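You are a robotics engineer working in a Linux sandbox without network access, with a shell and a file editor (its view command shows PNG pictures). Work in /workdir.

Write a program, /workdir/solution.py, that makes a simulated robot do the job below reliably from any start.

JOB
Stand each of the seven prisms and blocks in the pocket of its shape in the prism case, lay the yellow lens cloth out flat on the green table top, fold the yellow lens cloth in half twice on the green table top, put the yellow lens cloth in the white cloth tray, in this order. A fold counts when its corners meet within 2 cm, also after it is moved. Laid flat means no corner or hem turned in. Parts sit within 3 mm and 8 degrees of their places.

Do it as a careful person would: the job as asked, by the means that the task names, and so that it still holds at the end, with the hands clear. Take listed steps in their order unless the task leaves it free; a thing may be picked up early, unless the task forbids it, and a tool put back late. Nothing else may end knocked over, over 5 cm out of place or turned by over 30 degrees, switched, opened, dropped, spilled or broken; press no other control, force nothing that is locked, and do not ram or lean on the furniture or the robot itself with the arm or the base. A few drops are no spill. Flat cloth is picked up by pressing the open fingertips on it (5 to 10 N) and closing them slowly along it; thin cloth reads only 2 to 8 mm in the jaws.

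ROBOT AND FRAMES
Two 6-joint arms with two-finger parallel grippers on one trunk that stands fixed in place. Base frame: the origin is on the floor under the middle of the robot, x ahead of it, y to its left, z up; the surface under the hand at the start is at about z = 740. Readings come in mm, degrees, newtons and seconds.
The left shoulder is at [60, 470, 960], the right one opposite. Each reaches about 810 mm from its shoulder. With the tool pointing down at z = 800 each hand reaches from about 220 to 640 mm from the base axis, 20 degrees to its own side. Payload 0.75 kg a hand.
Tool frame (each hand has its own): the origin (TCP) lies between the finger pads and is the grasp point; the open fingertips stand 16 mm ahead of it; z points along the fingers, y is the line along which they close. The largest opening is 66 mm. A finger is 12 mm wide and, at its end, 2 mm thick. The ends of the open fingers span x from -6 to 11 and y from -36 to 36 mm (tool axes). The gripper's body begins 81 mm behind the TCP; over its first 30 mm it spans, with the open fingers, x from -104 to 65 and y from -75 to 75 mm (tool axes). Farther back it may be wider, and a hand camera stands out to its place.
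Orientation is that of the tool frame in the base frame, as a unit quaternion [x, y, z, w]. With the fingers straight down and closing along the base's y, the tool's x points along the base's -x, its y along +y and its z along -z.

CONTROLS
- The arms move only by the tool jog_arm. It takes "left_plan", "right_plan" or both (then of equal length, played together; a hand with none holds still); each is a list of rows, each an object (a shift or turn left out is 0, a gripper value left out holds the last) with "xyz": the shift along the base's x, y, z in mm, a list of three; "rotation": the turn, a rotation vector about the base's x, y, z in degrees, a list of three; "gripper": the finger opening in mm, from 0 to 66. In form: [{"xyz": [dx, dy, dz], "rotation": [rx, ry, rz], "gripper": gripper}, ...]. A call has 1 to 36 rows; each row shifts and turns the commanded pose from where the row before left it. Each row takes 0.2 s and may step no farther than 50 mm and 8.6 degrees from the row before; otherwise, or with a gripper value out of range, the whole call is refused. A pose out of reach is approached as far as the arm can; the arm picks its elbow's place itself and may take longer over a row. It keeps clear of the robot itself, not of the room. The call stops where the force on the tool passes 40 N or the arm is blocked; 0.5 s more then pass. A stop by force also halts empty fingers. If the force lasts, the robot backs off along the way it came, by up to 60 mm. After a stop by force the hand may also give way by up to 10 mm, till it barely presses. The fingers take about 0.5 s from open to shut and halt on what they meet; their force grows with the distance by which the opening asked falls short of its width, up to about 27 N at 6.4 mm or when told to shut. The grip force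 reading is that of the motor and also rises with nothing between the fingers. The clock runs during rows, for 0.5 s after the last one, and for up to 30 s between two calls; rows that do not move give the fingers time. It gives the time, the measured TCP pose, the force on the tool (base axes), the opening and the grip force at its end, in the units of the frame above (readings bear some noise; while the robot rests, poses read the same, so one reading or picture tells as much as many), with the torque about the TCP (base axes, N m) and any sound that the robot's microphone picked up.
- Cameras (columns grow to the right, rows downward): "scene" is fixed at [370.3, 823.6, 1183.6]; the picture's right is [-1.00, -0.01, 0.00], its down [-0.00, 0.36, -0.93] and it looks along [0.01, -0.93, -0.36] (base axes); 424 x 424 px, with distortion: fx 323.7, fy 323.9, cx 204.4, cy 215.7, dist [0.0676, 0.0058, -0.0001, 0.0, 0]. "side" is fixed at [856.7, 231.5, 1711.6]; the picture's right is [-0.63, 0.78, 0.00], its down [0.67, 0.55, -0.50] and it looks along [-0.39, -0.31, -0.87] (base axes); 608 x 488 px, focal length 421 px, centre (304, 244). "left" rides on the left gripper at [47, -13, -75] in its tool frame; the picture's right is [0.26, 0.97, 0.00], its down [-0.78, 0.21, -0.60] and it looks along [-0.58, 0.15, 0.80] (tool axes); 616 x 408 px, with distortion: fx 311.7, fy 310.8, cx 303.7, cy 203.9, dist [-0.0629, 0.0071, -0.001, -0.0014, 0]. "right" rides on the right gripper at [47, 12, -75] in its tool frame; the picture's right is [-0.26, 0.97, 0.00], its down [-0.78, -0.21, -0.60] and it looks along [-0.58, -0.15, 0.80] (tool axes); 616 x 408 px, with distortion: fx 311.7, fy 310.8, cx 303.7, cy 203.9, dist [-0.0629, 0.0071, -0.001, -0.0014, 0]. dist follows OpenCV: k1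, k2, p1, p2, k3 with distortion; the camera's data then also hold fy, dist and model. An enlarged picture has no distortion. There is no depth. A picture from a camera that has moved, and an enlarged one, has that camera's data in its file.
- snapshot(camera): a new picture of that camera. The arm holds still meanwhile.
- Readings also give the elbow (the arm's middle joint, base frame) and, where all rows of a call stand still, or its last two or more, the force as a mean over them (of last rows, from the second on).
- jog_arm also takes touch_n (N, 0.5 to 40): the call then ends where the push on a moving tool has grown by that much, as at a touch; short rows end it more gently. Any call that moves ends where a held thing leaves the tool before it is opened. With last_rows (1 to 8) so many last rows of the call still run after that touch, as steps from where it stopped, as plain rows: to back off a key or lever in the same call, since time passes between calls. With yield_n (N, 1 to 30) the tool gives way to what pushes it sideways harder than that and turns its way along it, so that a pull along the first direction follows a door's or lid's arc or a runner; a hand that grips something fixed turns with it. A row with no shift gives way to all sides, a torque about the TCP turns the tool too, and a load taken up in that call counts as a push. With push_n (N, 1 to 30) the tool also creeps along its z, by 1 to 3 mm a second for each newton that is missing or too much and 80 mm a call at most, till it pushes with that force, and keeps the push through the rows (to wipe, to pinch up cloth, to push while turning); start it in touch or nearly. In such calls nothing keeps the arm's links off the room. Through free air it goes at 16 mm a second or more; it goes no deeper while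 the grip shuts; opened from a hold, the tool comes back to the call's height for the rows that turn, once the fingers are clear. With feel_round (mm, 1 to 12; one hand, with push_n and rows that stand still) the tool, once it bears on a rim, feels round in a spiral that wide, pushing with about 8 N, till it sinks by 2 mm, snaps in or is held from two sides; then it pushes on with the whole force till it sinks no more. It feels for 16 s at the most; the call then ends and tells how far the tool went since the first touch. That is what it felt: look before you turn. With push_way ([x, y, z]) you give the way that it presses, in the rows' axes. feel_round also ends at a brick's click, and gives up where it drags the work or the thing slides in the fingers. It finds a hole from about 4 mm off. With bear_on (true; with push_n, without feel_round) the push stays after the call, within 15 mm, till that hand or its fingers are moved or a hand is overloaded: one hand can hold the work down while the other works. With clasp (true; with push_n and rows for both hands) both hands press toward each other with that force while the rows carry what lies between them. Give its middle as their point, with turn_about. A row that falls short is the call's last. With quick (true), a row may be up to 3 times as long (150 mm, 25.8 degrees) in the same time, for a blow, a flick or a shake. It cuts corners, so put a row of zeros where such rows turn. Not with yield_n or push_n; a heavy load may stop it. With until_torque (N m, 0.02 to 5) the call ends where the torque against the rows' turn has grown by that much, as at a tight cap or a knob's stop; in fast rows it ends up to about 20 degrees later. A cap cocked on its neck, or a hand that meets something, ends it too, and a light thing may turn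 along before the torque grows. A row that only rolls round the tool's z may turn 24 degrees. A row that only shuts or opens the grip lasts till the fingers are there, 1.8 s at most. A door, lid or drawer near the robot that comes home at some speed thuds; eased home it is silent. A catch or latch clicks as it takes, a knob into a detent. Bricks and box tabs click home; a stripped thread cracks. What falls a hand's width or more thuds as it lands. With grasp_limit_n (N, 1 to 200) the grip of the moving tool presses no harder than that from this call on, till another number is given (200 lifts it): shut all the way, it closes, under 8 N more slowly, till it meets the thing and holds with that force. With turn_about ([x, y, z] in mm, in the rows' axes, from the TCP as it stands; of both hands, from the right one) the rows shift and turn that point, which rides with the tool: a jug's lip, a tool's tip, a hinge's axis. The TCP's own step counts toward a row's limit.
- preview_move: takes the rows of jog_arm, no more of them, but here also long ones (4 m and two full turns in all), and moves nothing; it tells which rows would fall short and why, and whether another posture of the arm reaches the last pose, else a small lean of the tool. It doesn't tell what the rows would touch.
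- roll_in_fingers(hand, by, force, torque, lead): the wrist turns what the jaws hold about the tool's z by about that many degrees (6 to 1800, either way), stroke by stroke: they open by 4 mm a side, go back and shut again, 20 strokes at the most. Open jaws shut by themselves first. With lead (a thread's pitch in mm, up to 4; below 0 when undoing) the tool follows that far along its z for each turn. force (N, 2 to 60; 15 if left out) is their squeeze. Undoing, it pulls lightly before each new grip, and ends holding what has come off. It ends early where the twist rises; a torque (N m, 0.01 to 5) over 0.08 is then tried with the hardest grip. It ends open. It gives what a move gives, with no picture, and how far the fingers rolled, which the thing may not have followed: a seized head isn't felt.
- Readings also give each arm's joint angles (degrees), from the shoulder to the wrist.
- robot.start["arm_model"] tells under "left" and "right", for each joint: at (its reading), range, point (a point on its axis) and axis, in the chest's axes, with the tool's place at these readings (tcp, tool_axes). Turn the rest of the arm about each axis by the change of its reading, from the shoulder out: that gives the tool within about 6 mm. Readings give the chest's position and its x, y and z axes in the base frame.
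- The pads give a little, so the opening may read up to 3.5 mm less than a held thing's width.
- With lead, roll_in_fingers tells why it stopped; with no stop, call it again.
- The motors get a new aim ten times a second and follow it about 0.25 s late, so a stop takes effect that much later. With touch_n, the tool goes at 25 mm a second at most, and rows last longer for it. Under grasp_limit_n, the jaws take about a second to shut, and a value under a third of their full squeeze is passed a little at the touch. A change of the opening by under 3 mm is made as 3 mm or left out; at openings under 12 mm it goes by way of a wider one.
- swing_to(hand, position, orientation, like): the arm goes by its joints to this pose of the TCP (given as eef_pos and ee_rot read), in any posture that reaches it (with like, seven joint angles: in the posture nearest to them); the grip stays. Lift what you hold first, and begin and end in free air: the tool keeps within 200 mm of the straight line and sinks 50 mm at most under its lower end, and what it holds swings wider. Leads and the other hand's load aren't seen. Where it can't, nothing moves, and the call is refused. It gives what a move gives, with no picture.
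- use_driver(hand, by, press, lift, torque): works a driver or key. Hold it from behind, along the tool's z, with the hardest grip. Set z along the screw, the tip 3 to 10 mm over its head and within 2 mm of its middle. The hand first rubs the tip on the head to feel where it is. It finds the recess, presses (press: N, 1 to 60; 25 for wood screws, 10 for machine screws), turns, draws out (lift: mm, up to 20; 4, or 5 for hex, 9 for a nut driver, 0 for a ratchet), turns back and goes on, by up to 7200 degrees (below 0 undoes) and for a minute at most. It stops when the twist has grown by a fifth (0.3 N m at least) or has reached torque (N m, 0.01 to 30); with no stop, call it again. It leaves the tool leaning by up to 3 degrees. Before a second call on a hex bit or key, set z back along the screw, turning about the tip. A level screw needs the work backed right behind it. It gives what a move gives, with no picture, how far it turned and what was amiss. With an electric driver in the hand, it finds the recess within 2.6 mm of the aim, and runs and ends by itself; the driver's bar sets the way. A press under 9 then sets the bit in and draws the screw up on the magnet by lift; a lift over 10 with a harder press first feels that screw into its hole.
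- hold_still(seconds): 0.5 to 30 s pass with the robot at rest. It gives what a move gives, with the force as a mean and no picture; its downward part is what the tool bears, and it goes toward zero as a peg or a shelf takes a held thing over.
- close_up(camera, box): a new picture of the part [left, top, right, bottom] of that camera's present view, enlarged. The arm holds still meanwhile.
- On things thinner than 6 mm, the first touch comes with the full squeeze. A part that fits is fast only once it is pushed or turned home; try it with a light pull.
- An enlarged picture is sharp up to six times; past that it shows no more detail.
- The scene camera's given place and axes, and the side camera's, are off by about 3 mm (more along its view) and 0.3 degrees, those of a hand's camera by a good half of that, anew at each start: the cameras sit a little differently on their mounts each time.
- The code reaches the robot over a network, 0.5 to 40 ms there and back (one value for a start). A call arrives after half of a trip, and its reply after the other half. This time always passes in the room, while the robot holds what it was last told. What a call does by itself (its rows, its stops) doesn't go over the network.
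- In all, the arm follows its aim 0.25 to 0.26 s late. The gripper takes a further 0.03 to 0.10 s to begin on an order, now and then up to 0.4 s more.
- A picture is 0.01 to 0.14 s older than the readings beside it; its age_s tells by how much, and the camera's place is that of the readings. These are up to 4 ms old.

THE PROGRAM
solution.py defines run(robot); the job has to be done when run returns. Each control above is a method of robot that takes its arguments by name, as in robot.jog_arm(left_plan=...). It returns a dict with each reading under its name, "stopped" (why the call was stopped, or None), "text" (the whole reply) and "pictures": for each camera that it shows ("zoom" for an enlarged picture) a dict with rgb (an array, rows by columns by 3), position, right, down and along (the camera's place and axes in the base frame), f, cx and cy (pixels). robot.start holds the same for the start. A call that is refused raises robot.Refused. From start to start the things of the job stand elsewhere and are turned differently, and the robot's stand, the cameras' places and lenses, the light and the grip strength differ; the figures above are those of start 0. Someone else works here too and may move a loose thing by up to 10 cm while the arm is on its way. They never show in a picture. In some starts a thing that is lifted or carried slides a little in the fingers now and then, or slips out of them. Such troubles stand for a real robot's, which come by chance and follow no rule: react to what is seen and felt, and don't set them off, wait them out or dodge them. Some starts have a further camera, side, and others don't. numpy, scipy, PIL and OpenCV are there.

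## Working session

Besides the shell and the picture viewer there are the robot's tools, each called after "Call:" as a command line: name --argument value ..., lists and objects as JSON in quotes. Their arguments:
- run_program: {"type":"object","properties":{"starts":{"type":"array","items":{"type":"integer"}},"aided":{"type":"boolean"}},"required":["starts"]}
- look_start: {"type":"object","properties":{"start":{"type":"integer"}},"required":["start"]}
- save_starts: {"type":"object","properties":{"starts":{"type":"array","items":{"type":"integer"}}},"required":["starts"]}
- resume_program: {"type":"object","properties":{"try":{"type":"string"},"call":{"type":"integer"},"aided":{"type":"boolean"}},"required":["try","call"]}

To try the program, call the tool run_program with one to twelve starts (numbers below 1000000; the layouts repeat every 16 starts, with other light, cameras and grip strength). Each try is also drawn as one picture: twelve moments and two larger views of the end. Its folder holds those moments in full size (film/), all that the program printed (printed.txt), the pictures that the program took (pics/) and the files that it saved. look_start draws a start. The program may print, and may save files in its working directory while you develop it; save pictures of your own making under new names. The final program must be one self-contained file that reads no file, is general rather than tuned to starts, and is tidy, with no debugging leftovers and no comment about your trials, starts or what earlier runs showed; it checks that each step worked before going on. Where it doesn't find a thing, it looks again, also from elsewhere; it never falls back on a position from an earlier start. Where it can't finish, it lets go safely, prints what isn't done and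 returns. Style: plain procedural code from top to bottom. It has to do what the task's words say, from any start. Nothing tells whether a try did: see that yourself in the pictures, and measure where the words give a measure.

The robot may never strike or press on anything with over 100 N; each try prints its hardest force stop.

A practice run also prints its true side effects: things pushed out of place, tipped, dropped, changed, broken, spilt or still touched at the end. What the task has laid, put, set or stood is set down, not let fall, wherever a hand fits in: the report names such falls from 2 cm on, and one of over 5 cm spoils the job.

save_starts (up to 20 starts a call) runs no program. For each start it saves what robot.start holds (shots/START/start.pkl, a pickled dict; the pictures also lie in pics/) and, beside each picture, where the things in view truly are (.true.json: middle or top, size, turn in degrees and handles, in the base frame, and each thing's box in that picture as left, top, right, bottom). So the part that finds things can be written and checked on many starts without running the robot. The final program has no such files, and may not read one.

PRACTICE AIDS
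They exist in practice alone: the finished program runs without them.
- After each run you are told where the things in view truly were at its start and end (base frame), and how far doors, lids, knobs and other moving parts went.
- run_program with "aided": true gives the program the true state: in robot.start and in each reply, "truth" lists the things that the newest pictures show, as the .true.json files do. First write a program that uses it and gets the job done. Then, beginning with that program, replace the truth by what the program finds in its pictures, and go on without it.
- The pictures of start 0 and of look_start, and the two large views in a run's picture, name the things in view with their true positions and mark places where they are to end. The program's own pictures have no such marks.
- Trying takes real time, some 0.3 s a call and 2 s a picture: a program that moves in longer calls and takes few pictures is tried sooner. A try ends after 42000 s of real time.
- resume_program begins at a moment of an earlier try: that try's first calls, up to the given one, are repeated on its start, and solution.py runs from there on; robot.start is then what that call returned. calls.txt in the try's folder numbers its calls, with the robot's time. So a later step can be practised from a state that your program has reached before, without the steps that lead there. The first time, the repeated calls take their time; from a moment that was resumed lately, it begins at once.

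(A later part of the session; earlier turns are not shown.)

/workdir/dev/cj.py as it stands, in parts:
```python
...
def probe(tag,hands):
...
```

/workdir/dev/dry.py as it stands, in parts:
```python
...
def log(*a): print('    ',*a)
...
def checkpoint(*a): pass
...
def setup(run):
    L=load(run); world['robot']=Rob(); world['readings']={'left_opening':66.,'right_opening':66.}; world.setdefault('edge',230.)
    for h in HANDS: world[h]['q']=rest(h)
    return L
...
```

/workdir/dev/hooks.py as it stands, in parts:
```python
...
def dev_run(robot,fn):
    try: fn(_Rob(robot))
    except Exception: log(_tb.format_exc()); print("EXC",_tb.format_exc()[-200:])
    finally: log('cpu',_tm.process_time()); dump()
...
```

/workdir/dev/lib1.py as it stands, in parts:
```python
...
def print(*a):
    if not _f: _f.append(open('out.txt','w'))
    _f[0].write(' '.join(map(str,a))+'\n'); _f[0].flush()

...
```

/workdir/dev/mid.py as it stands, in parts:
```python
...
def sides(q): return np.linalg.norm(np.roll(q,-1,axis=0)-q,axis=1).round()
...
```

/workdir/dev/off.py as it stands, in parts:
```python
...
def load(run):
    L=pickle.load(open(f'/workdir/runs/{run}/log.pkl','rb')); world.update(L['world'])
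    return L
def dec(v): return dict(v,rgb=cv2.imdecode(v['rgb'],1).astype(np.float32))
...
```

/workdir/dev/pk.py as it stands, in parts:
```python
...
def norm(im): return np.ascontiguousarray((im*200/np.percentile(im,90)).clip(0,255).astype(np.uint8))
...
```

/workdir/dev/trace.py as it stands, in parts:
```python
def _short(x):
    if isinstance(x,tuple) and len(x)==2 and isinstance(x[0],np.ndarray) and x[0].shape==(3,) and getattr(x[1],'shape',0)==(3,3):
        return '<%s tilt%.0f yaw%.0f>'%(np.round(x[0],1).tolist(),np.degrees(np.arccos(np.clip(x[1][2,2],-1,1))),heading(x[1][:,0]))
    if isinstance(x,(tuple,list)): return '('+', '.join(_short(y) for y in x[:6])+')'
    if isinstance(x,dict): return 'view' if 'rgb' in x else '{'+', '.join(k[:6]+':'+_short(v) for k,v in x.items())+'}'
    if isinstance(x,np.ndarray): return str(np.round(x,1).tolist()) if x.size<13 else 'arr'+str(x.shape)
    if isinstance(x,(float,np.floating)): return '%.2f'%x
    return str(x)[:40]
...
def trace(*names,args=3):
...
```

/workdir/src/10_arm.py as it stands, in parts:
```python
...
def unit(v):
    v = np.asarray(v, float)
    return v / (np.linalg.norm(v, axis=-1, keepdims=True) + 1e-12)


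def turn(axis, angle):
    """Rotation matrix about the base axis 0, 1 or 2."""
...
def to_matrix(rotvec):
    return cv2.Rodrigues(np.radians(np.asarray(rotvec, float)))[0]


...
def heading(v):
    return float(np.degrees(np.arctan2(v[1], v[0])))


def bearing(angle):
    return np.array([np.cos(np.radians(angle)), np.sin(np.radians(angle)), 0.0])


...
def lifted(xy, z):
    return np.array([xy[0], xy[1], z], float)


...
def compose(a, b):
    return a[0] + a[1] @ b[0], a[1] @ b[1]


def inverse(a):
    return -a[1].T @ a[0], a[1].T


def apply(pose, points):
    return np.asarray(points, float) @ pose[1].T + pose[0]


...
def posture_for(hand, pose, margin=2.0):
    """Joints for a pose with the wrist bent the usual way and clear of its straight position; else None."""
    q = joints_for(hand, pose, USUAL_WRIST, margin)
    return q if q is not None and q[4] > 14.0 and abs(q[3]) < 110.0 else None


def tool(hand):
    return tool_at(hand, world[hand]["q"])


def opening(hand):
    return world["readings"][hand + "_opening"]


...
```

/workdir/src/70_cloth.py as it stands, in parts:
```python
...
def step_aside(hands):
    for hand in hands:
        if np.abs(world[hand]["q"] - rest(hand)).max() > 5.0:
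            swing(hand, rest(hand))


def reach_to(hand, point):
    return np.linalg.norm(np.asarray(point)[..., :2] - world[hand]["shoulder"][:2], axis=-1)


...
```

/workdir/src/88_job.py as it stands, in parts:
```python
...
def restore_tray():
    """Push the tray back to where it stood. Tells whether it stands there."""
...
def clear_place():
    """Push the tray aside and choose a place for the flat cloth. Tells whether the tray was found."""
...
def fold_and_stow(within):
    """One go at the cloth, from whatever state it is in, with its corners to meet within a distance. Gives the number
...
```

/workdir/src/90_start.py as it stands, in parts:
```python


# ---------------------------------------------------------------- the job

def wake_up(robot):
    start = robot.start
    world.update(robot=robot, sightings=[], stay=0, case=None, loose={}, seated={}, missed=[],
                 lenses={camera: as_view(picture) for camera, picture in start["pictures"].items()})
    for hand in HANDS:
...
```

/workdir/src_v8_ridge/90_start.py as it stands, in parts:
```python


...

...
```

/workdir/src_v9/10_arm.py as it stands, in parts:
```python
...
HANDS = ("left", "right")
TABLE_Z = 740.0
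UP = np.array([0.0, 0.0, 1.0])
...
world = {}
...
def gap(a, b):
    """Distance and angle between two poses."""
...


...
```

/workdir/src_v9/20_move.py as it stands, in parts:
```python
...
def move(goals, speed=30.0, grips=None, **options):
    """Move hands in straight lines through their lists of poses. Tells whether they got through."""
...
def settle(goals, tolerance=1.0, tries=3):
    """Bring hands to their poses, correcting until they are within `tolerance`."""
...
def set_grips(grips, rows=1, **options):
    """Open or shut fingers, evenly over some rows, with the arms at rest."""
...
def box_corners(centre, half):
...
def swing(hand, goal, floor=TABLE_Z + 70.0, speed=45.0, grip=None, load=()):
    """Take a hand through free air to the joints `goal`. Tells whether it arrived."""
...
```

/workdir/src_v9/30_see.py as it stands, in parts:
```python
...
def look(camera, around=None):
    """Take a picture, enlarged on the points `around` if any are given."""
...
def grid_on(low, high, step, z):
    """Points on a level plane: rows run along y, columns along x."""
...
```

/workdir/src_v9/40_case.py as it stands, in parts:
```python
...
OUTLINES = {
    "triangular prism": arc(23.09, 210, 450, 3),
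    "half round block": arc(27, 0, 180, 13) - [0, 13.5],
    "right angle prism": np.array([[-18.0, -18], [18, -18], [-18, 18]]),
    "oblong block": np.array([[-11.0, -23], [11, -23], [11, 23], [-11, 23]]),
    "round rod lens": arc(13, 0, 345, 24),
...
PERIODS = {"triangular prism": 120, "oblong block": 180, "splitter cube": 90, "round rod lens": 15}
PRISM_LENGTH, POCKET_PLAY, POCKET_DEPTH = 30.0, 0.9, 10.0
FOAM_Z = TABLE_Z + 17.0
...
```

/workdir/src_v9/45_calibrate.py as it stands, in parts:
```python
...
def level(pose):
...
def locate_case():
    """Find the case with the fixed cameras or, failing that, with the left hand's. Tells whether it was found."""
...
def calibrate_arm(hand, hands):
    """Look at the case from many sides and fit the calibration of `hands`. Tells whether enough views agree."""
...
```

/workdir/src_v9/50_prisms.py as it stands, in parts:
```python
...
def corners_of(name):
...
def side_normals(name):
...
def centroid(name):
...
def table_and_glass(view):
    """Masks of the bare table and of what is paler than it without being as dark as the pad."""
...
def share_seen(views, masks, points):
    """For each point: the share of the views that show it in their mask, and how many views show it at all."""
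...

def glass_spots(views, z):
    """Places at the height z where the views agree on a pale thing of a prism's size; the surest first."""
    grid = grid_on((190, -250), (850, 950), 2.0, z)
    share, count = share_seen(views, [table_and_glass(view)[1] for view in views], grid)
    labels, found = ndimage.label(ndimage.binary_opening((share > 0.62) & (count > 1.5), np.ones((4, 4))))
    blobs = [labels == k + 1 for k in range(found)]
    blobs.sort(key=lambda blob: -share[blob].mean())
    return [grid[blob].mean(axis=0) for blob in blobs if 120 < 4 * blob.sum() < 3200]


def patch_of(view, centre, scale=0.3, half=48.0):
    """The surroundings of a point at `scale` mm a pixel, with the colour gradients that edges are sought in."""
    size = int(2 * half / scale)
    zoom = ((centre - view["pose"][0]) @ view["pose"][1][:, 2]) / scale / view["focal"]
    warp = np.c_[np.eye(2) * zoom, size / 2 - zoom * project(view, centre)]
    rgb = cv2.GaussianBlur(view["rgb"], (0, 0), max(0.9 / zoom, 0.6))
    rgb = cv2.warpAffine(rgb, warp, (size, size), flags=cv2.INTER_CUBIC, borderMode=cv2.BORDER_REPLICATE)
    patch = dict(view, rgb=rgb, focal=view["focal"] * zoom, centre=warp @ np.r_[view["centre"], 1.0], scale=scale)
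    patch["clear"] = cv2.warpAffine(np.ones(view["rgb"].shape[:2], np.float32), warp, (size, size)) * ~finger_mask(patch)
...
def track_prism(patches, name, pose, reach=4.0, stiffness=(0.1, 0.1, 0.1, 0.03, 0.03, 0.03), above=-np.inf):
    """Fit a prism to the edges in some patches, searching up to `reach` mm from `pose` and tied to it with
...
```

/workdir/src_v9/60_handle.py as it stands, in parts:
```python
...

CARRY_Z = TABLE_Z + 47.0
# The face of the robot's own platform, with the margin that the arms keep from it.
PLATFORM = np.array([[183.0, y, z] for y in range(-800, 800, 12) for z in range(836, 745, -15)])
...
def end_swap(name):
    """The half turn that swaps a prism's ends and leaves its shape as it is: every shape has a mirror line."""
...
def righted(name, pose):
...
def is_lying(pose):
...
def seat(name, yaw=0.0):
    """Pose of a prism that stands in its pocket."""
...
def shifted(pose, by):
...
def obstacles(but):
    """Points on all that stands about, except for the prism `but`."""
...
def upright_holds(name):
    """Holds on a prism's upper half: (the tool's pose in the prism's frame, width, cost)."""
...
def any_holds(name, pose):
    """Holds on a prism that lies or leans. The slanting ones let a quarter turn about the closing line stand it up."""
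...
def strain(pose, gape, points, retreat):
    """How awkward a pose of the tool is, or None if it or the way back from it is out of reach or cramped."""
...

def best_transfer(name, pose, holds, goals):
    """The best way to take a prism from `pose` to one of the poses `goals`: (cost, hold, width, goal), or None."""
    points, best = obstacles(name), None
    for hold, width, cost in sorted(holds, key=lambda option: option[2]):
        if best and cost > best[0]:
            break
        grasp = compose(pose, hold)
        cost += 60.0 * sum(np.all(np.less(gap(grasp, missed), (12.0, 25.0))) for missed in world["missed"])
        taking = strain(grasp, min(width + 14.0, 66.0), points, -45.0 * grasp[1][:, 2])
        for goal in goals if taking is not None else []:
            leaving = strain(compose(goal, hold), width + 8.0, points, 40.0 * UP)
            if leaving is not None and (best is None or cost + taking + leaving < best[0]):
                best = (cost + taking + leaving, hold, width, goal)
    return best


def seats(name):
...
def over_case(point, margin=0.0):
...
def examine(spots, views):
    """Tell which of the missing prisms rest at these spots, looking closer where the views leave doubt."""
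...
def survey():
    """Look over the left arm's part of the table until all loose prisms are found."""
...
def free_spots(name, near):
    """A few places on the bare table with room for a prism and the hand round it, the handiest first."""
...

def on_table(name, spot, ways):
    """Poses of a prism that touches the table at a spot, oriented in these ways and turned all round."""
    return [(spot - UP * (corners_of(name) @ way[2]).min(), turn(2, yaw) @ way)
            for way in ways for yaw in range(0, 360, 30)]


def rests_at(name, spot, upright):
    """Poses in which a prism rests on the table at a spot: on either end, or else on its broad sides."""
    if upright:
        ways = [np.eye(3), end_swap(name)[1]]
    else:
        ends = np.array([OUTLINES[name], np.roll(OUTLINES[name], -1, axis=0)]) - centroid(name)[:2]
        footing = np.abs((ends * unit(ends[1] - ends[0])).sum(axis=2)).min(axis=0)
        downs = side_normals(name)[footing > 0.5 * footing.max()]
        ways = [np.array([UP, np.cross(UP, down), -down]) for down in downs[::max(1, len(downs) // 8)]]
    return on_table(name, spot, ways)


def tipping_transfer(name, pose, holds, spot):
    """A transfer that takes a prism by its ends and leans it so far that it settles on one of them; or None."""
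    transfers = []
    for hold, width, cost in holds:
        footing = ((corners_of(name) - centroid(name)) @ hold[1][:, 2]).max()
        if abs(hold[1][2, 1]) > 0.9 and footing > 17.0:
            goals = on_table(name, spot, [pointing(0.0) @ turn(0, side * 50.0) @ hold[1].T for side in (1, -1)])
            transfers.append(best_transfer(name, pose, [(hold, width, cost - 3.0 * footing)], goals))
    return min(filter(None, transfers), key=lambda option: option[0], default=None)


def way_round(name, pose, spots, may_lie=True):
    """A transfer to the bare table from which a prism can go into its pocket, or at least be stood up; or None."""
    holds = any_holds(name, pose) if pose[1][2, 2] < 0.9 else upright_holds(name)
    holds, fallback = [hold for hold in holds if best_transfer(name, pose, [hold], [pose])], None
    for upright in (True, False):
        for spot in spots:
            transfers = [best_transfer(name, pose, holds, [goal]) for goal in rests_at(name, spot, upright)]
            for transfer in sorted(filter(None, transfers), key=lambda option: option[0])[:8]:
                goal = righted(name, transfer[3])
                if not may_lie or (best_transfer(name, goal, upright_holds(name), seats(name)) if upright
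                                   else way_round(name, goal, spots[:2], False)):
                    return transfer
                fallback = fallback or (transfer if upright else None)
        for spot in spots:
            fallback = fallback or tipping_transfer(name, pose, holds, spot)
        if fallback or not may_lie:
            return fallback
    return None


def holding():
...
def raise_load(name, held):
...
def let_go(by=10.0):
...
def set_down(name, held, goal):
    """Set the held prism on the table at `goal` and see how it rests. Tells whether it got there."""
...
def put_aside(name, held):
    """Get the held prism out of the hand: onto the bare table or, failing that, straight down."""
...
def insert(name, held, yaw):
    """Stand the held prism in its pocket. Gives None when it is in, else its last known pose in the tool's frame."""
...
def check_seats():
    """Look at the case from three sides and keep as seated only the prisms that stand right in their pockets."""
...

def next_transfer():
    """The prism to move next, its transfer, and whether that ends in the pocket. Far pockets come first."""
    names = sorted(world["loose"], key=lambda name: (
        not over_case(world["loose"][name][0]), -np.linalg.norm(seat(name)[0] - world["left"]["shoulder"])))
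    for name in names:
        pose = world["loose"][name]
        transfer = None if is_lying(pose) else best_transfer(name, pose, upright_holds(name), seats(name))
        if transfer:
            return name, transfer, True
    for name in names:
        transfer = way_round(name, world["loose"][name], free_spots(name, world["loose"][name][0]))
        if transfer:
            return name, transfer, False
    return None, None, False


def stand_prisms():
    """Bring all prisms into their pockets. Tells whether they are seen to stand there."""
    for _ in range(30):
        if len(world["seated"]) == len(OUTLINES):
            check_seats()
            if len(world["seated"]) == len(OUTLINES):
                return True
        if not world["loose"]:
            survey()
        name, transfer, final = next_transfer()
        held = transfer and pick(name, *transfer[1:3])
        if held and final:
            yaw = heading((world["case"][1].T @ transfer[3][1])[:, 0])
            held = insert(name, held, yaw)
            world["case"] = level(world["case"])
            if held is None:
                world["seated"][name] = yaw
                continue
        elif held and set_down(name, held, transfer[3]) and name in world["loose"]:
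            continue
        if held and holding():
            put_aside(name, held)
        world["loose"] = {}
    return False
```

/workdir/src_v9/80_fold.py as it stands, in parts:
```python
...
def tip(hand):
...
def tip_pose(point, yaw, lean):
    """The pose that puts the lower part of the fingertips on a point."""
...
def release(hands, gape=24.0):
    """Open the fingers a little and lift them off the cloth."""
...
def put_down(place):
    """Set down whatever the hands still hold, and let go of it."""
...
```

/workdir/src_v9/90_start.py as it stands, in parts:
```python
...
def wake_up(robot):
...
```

View /workdir/v/a.png

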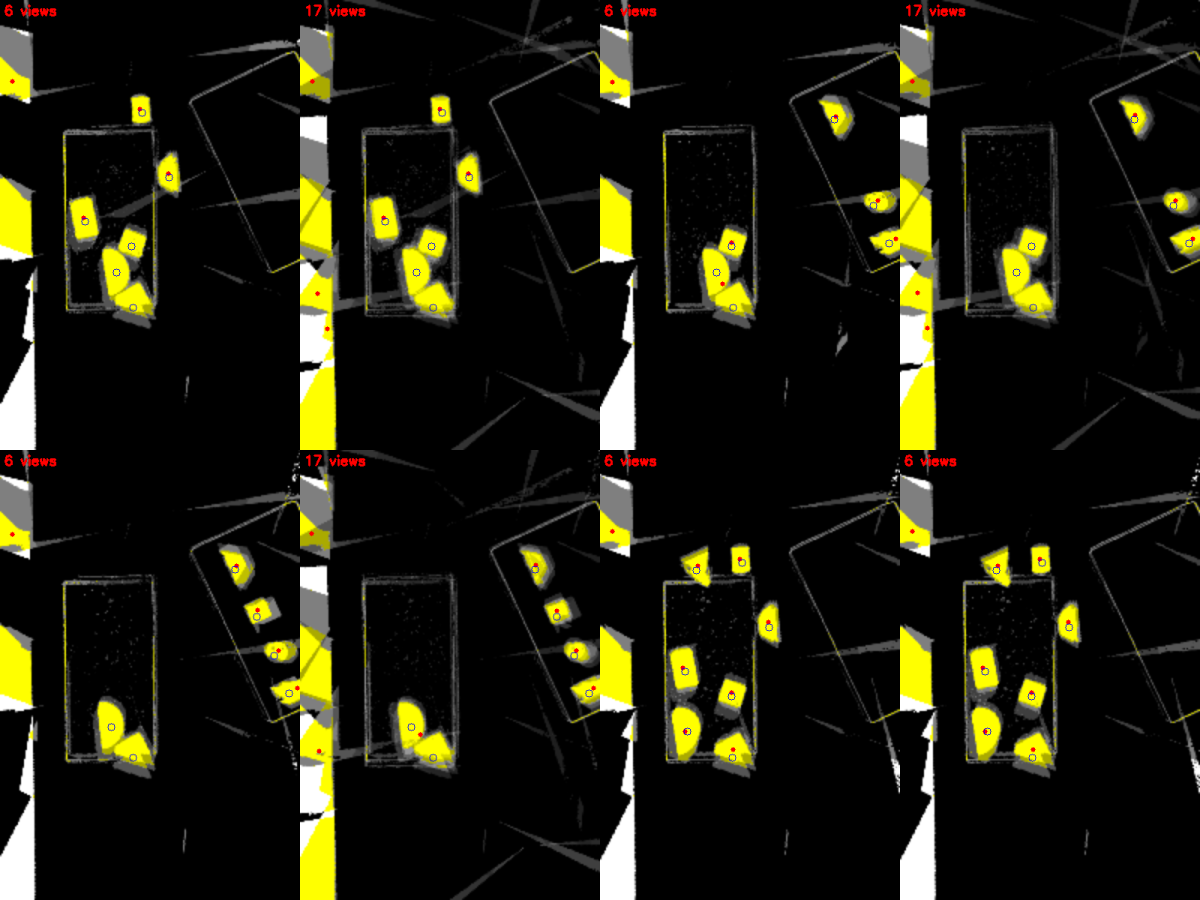

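```bash
cd /workdir && python3 - <<'E'
import sys; sys.path.insert(0,'dev'); from ed import F
f=F('src/50_prisms.py')
f.set('glass_spots','''def glass_spots(views, z):
    """Places at the height z where the views agree on a pale thing of a prism's size; the surest first.

    Things that touch are parted at their waists, by sharing a blob out among its cores.
    """
    grid, spots = grid_on((190, -250), (850, 950), 2.0, z), []
    share, count = share_seen(views, [table_and_glass(view)[1] for view in views], grid)
    for least, waist in ((0.62, 12.0), (0.8, 18.0), (0.8, 24.0), (0.62, 0.0)):
        pale = ndimage.binary_opening((share > least) & (count > 1.5), np.ones((4, 4)))
        cores, found = ndimage.label(ndimage.distance_transform_edt(pale, 2.0) > waist / 2, np.ones((3, 3)))
        away, nearest = ndimage.distance_transform_edt(cores == 0, 2.0, return_indices=True)
        labels = cores[tuple(nearest)] * (pale & (away <= waist))
        for blob in sorted((labels == k + 1 for k in range(found)), key=lambda blob: -share[blob].mean()):
            spot = grid[blob].mean(axis=0)
            if 120 < 4 * blob.sum() < 2200 and all(np.linalg.norm(spot - other) > 8.0 for other in spots):
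                spots.append(spot)
    return spots
''')
f=F('src/60_handle.py')
f.set('rests_at','''def rests_at(name, spot, upright):
    """Poses in which a prism rests on the table at a spot, turned all round: on either end, or else on its sides."""
    if upright:
        ways = [np.eye(3), end_swap(name)[1]]
    else:
        ends = np.array([OUTLINES[name], np.roll(OUTLINES[name], -1, axis=0)]) - centroid(name)[:2]
        first, last = (ends * unit(ends[1] - ends[0])).sum(axis=2)
        downs = side_normals(name)[np.minimum(-first, last) > 0.3 * (last - first) - 2.5]
        ways = [np.array([UP, np.cross(UP, down), -down]) for down in downs[::max(1, len(downs) // 8)]]
    return [(spot - UP * (corners_of(name) @ way[2]).min(), turn(2, yaw) @ way)
            for way in ways for yaw in range(0, 360, 30)]
''')
f.set('on_table','')
f.set('tipping_transfer','''def table_transfers(name, pose, spots, upright):
    """Transfers that set a prism on the bare table, upright or lying; spot by spot, the best first."""
    holds = any_holds(name, pose) if pose[1][2, 2] < 0.9 else upright_holds(name)
    holds = [hold for hold in holds if best_transfer(name, pose, [hold], [pose])]
    for spot in spots:
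        transfers = [best_transfer(name, pose, holds, [goal]) for goal in rests_at(name, spot, upright)]
        yield from sorted(filter(None, transfers), key=lambda option: option[0])[:8]


def best_push(name, pose):
    """The best way for one finger to push a lying prism over onto an end: (cost, hold, the hand's shifts), or None."""
    corners, middle, points, pushes = apply(pose, corners_of(name)), apply(pose, centroid(name)), obstacles(name), []
    touch = 0.65 * corners[corners[:, 2] > corners[:, 2].max() - 3.0].mean(axis=0) + 0.35 * middle
    height = touch[2] - corners[:, 2].min()
    if abs(pose[1][2, 2]) > 0.08 or height < 21.0:
        return None
    for sense, side, lean in itertools.product((1, -1), (90, -90), (0, 15, -15)):
        along = unit(lifted(sense * pose[1][:, 2], 0.0))
        arm, landing = height * UP - PRISM_LENGTH * along, middle + PRISM_LENGTH * along
        arc = [to_matrix(angle * np.cross(UP, along)) @ arm * (1.0 + angle / 900.0) - arm for angle in range(9, 73, 9)]
        first = tip_pose(touch + (PUSH_GAPE - PRISM_LENGTH) / 2 * along, heading(along) + side, lean)
        strains = [strain(shifted(first, shift), PUSH_GAPE, points, -45.0 * first[1][:, 2]) for shift in (-8.0 * along, arc[-1])]
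        if None not in strains and landing[0] > 270.0 and np.linalg.norm((points - landing)[:, :2], axis=1).min() > 40.0:
            hold = compose(inverse(pose), shifted(first, -8.0 * along))
            pushes.append((sum(strains) + abs(lean) + times_missed(compose(pose, hold)) * 60.0, hold, 8.0 * along + [0.0 * arm, *arc]))
    return min(pushes, key=lambda option: option[0], default=None)
''')
f.set('way_round','''def way_round(name, pose):
    """The next move of a prism that cannot go straight into its pocket: its kind and its plan, or None."""
    spots, fallback = free_spots(name, pose[0]), None
    for transfer in table_transfers(name, pose, spots, True):
        if best_transfer(name, righted(name, transfer[3]), upright_holds(name), seats(name)):
            return "set down", transfer
        fallback = fallback or transfer
    if fallback:
        return "set down", fallback
    push = best_push(name, pose)
    if push:
        return "push over", push
    for transfer in table_transfers(name, pose, spots, False):
        goal = righted(name, transfer[3])
        if best_push(name, goal) or next(table_transfers(name, goal, spots[:2], True), None):
            return "set down", transfer
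    return None
''')
f.rep('''        cost += 60.0 * sum(np.all(np.less(gap(grasp, missed), (12.0, 25.0))) for missed in world["missed"])
''','''        cost += 60.0 * times_missed(grasp)
''')
f.rep("def best_transfer(name, pose, holds, goals):",'''def times_missed(grasp):
    return sum(np.all(np.less(gap(grasp, missed), (12.0, 25.0))) for missed in world["missed"])


def best_transfer(name, pose, holds, goals):''')
f.rep("CARRY_Z = TABLE_Z + 47.0\n","CARRY_Z, PUSH_GAPE = TABLE_Z + 47.0, 46.0\n")
f.set('pick','''def approach(name, hold, gape):
    """Bring the open fingers round a loose prism. Gives its pose as seen on the way, or None if that failed."""
    pose = world["loose"][name]
    grasp = compose(pose, hold)
    q = posture_for("left", shifted(grasp, -45.0 * grasp[1][:, 2]))
    world["missed"].append(grasp)
    if q is None or not swing("left", q, floor=CARRY_Z + 15.0, grip=66.0):
        return None
    patch = patch_of(look("left", box_corners(pose[0], [30, 30, 18])), pose[0], 0.25)
    above = FOAM_Z if over_case(pose[0]) else -np.inf
    pose, share = track_prism([patch], name, pose, 4.0, (0.1, 0.1, 2.0, 0.4, 0.4, 0.03), above)
    grasp = compose(pose, hold)
    if share < 0.6 or not move({"left": [shifted(grasp, -20.0 * grasp[1][:, 2])]}, 15.0, {"left": gape}):
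        return None
    move({"left": [shifted(grasp, -4.0 * grasp[1][:, 2])]}, 6.0)
    settle({"left": grasp}, 0.9, 5)
    if gap(tool("left"), grasp)[0] > 5.0:
        move({"left": [shifted(tool("left"), -45.0 * grasp[1][:, 2])]}, 15.0)
        return None
    return pose


def push_over(name, hold, shifts):
    """Push a lying prism over onto an end and see how it rests."""
    pose = approach(name, hold, PUSH_GAPE)
    del world["loose"][name]
    if pose:
        probe("push", ["left"])
        move({"left": [shifted(tool("left"), shift) for shift in shifts]}, 2.5)
        probe("push", ["left"])
        let_go()
        examine([lifted(apply(pose, centroid(name)) + 27.0 * unit(shifts[0]), TABLE_Z + 15.0)], [])


def pick(name, hold, width):
    """Take a loose prism and lift it. Gives its pose in the tool's frame, or None if that failed."""
    pose = approach(name, hold, min(width + 14.0, 66.0))
    if pose is None:
        return None
    held = compose(inverse(tool("left")), pose)
    held[0][1] -= compose(held, hold)[0][1]
    set_grips({"left": width - 2.0}, 3)
    set_grips({"left": 0.0})
    del world["loose"][name]
    raise_load(name, held)
    if not holding():
        return None
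    world["missed"].pop()
    return held
''')
f.set('next_transfer','''def next_move(failures):
    """The prism to move next, with the kind and the plan of its move; or None.

    Prisms on the case and those for far pockets come first, and those whose moves have failed come last.
    """
    names = sorted(world["loose"], key=lambda name: (
        failures.count(name), not over_case(world["loose"][name][0]), -reach_to("left", seat(name)[0])))
    for name in names:
        pose = world["loose"][name]
        direct = not is_lying(pose) and failures.count(name) % 3 != 2
        transfer = direct and best_transfer(name, pose, upright_holds(name), seats(name))
        if transfer:
            return name, "insert", transfer
    for name in names:
        detour = way_round(name, world["loose"][name])
        if detour:
            return (name, *detour)
    return None


def move_prism(name, kind, plan):
    """Carry out a prism's move. Tells whether the prism is then in its pocket or seen elsewhere."""
    if kind == "push over":
        push_over(name, *plan[1:])
        return name in world["loose"]
    _, hold, width, goal = plan
    held = pick(name, hold, width)
    if held is None:
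        return False
    if kind == "insert":
        yaw = heading((world["case"][1].T @ goal[1])[:, 0])
        held = insert(name, held, yaw)
        world["case"] = level(world["case"])
        if held is None:
            world["seated"][name] = yaw
            return True
    elif set_down(name, held, goal):
        return name in world["loose"]
    if holding():
        put_aside(name, held)
    return False
''')
f.set('stand_prisms','''def stand_prisms():
    """Bring all prisms into their pockets. Tells whether they are seen to stand there."""
    failures = []
    for _ in range(32):
        if not world["loose"]:
            survey()
        name, kind, plan = next_move(failures) or (None, None, None)
        if not (name and move_prism(name, kind, plan)):
            failures.append(name)
            world["loose"] = {}
        elif failures.count(name) % 3 == 2:
            failures.append(name)
        if len(world["seated"]) == len(OUTLINES) or name is None:
            check_seats()
        if len(world["seated"]) == len(OUTLINES) or failures.count(None) == 5:
            break
    return len(world["seated"]) == len(OUTLINES)
''')
E
grep -n -B3 -A3 "^def rests_at" src/60_handle.py | cut -c1-100
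cat > /tmp/g.py <<'E'
exec(open('/workdir/dev/off.py').read())
for r in sorted(glob.glob('/workdir/runs/085*')):
    L=load(r.split('/')[-1]); s=''
    spans=[(21,39)]+([(72,112),(243,283),(306,346)] if r.endswith('75') else [])
    for a,b in spans:
      V=[dec(v) for v in L['views'] if a<v['n']<=b and v['camera']=='left' and v['focal']<400]
      for vs in [V[:6]]+[V]*(a>30):
        t0=time.time(); S=np.array([p for p in glass_spots(vs,TABLE_Z+16) if p[0]>225 and not over_case(p,-5)])
        T=[apply((np.array(t['centre']),turn(2,t['yaw'])),centroid(k)*(t['tilt']<40)) for k,t in V[-1]['truth'].items() if k in OUTLINES and not over_case(np.array(t['centre']))]
        s+='\n   %d/%d %s %.1fs'%(len(S),len(T),[int(np.linalg.norm((S-t)[:,:2],axis=1).min()) for t in T],time.time()-t0)
    print(r[-2:],s[1:])
E
python3 /tmp/g.py
```

```text
200-    return spots
201-
202-
203:def rests_at(name, spot, upright):
204-    """Poses in which a prism rests on the table at a spot, turned all round: on either end, or 
205-    if upright:
206-        ways = [np.eye(3), end_swap(name)[1]]
60    12/7 [2, 8, 6, 6, 8, 8, 7] 0.1s
61    7/7 [13, 6, 6, 7, 6, 4, 7] 0.1s
63    7/7 [12, 8, 7, 8, 9, 8, 7] 0.1s
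64    10/7 [8, 4, 6, 5, 8, 4, 6] 0.1s
65    9/7 [9, 8, 6, 9, 9, 10, 12] 0.1s
66    10/7 [10, 4, 5, 6, 7, 7, 7] 0.1s
67    8/7 [10, 5, 4, 8, 8, 6, 7] 0.1s
68    9/7 [8, 5, 3, 4, 7, 4, 4] 0.1s
69    7/7 [18, 8, 7, 11, 10, 8, 10] 0.1s
70    8/7 [2, 11, 14, 9, 12, 12, 10] 0.1s
72    11/7 [0, 6, 6, 5, 6, 6, 7] 0.1s
75    7/7 [5, 0, 2, 5, 5, 4, 6] 0.1s
   6/6 [3, 6, 5, 4, 4, 4] 0.1s
   7/6 [3, 5, 4, 4, 4, 4] 0.2s
   3/3 [3, 6, 4] 0.1s
   4/3 [3, 6, 4] 0.2s
   2/2 [4, 6] 0.1s
   3/2 [4, 5] 0.2s
```

```bash
cd /workdir && python3 - <<'E'
import sys; sys.path.insert(0,'dev'); from ed import F
f=F('src/60_handle.py')
f.set('next_move','''def next_move(failures):
    """The prism to move next, with the kind and the plan of its move; or None.

    Prisms whose moves have failed come last. Else straight moves come first, off the case and to the far pockets.
    """
    order = [(failures.count(name), detour, not over_case(pose[0]), -reach_to("left", seat(name)[0]), name)
             for name, pose in world["loose"].items() for detour in {is_lying(pose), True}]
    for _, detour, _, _, name in sorted(order):
        pose = world["loose"][name]
        kind, plan = way_round(name, pose) if detour else ("insert", way_home(name, pose))
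        if plan:
            return name, kind, plan
    return None
''')
f.rep('''        elif failures.count(name) % 3 == 2:
            failures.append(name)
''','')
f.rep('''        if best_transfer(name, righted(name, transfer[3]), upright_holds(name), seats(name)):''','''        if way_home(name, righted(name, transfer[3])):''')
f.rep('''            return "set down", transfer
    return None
''','''            return "set down", transfer
    return None, None
''')
f.rep("its kind and its plan, or None.","its kind and its plan, if any.")
f.set('seats','''def way_home(name, pose):
    """The best transfer of an upright prism into its pocket, or None."""
    seats = [seat(name, yaw) for yaw in range(0, 360, PERIODS.get(name, 360))]
    return best_transfer(name, pose, upright_holds(name), seats)
''')
E
grep -n "seats(" src/*.py | cut -c1-100
cat >> src/90_start.py <<'E'


def get_ready():
    """Find the case and calibrate both arms on it. Tells whether it was found."""
    if not locate_case():
        return False
    for k, hand in enumerate(HANDS):
        step_aside([HANDS[1 - k]])
        if not calibrate_arm(hand, HANDS[:k + 1]) and locate_case():
            calibrate_arm(hand, HANDS[:k + 1])
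    step_aside(["right"])
    return True


def do_cloth(done):
    """Spread, fold and stow the cloth, anew where a step has failed; the check on its corners eases from go to go."""
    if not clear_place():
        return
    checkpoint("cal")
    for within in (17.0, 17.0, 17.5, 18.0, 18.5, 19.0, 20.0, 21.0, 23.0, 25.0):
        steps = fold_and_stow(within)
        log("OUT", steps)
        done[1:] = [steps > k for k in range(3)]
        put_down(world["place"])
        if steps == 3:
            break
    if not restore_tray():
        print("The cloth tray does not stand where it stood.")


def clear_hands():
    """Lower what a hand still holds till it touches, let go of it and take both hands up."""
    for hand in HANDS:
        if opening(hand) > 0.8 and world["readings"][hand + "_gripper_force"] > 4.0:
            move({hand: [shifted(tool(hand), (TABLE_Z + 8.0 - tip(hand)[2]) * UP)]}, 5.0, touch_n=15.0)
            release([hand], opening(hand) + 16.0)
        move({hand: [shifted(tool(hand), max(0.0, TABLE_Z + 70.0 - tip(hand)[2]) * UP)]}, 15.0)
    step_aside(HANDS)


def run(robot):
    steps = ("standing all prisms and blocks in their pockets", "laying the cloth out flat",
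             "folding the cloth twice with its corners meeting", "putting the cloth in the tray")
    done = [False] * len(steps)
    wake_up(robot)
    try:
        if get_ready():
            checkpoint("ready")
            done[0] = stand_prisms()
            checkpoint("prisms")
            do_cloth(done)
    except robot.Refused as refusal:
        print("The robot refused a move:", refusal)
    finally:
        clear_hands()
    for step in itertools.compress(steps, np.logical_not(done)):
        print("Not done:", step)
E
cat > /tmp/t3.py <<'E'
exec(open('/workdir/dev/dry.py').read())
L=setup('085_start75'); world['surveyed']=[dec(v) for v in L['views'] if 306<v['n']<=346 and v['camera']=='left' and v['focal']<400][:6]; world['missed']=[]
for name in OUTLINES:
    R=rests_at(name,np.array([330.,150,740]),False)[::12]
    for pose in R[:5]:
        pose=righted(name,pose); world['loose']={name:pose}; s=''; t0=time.time()
        for k in range(3):
            kind,plan=way_round(name,pose); s+=' -> %s'%kind
            if kind!='set down': break
            pose=righted(name,plan[3]); s+=' lying %d'%heading(-pose[1][2]) if is_lying(pose) else ' up'
            if not is_lying(pose): break
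        print(name,round(heading(-world['loose'][name][1][2])),s,'%.1fs'%(time.time()-t0))
E
python3 /tmp/t3.py | cut -c1-150
```

```text
src/60_handle.py:436:def check_seats():
src/60_handle.py:496:            check_seats()
triangular prism -90  -> push over 1.8s
triangular prism 30  -> push over 1.8s
triangular prism 150  -> push over 1.9s
half round block 83  -> set down up 0.9s
half round block 97  -> set down up 0.9s
half round block -90  -> push over 1.9s
right angle prism -90  -> push over 1.9s
right angle prism 45  -> None 30.1s
right angle prism -180  -> push over 2.0s
oblong block -90  -> set down up 0.9s
oblong block 0  -> set down up 0.8s
oblong block 90  -> set down up 0.9s
oblong block -180  -> set down up 0.8s
round rod lens 7  -> set down up 1.4s
round rod lens 53  -> set down up 1.3s
round rod lens 97  -> set down up 1.3s
round rod lens 143  -> set down up 1.3s
round rod lens -172  -> set down up 1.3s
splitter cube -90  -> set down up 0.8s
splitter cube 0  -> set down up 0.8s
splitter cube 90  -> set down up 0.8s
splitter cube -180  -> set down up 0.8s
trapezoid prism -90  -> None 27.1s
trapezoid prism 90  -> set down up 0.8s
```

```bash
cd /workdir && python3 - <<'E'
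import sys; sys.path.insert(0,'dev'); from ed import F
f=F('src/60_handle.py')
f.rep("if abs(pose[1][2, 2]) > 0.08 or height < 21.0:","if abs(pose[1][2, 2]) > 0.08:")
E
cat > dev/e84.py <<'E'
trace('pick','set_down','push_over','approach',args=1)
def run(robot): dev_run(robot,main)
def probe(tag,hands):
    world['tag']='film:'+tag
    for h in hands: look(h)
    world['tag']=None
def state(name):
    t=TRUTH[name]; p=world['loose'].get(name)
    return t['centre'],t['tilt'],t['foot_top_z'],p and (_short(p),round(heading(-p[1][2])))
def lay(name,down):
    pose=world['loose'][name]; holds=[h for h in upright_holds(name) if h[2]<25]
    for roll in (30,45,55,62):
        for spot in free_spots(name,pose[0])[:2]:
            ways=[np.array([UP,np.cross(UP,d),-d]) for d in (bearing(down+roll),bearing(down-roll))]
            goals=[(spot-UP*(corners_of(name)@w[2]).min()+UP,turn(2,y)@w) for w in ways for y in range(0,360,30)]
            tr=best_transfer(name,pose,[h for h in holds if h[2]>16],goals)
            if tr: log('lay',name,down,roll); return move_prism(name,'set down',tr)
def main(robot):
    wake_up(robot); locate_case(); step_aside(['right']); calibrate_arm('left',['left']); survey()
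    cases=[('triangular prism',-90),('right angle prism',-90),('half round block',-90),('triangular prism',-90),('right angle prism',45),('trapezoid prism',-90)]
    k=int(world['lenses']['left']['focal']*100)%2*3
    for name,down in cases[k:k+3]:
        if name not in world['loose']: continue
        if not is_lying(world['loose'][name]): lay(name,down)
        log('CASE',name,state(name))
        for _ in range(3):
            if name not in world['loose'] or not is_lying(world['loose'][name]): break
            kind,plan=way_round(name,world['loose'][name])
            if not plan: log('CASE none'); break
            move_prism(name,kind,plan); log('CASE  after',kind,state(name))
E
dev/mk.sh dev/e84.py
```

```text
(no output)
```

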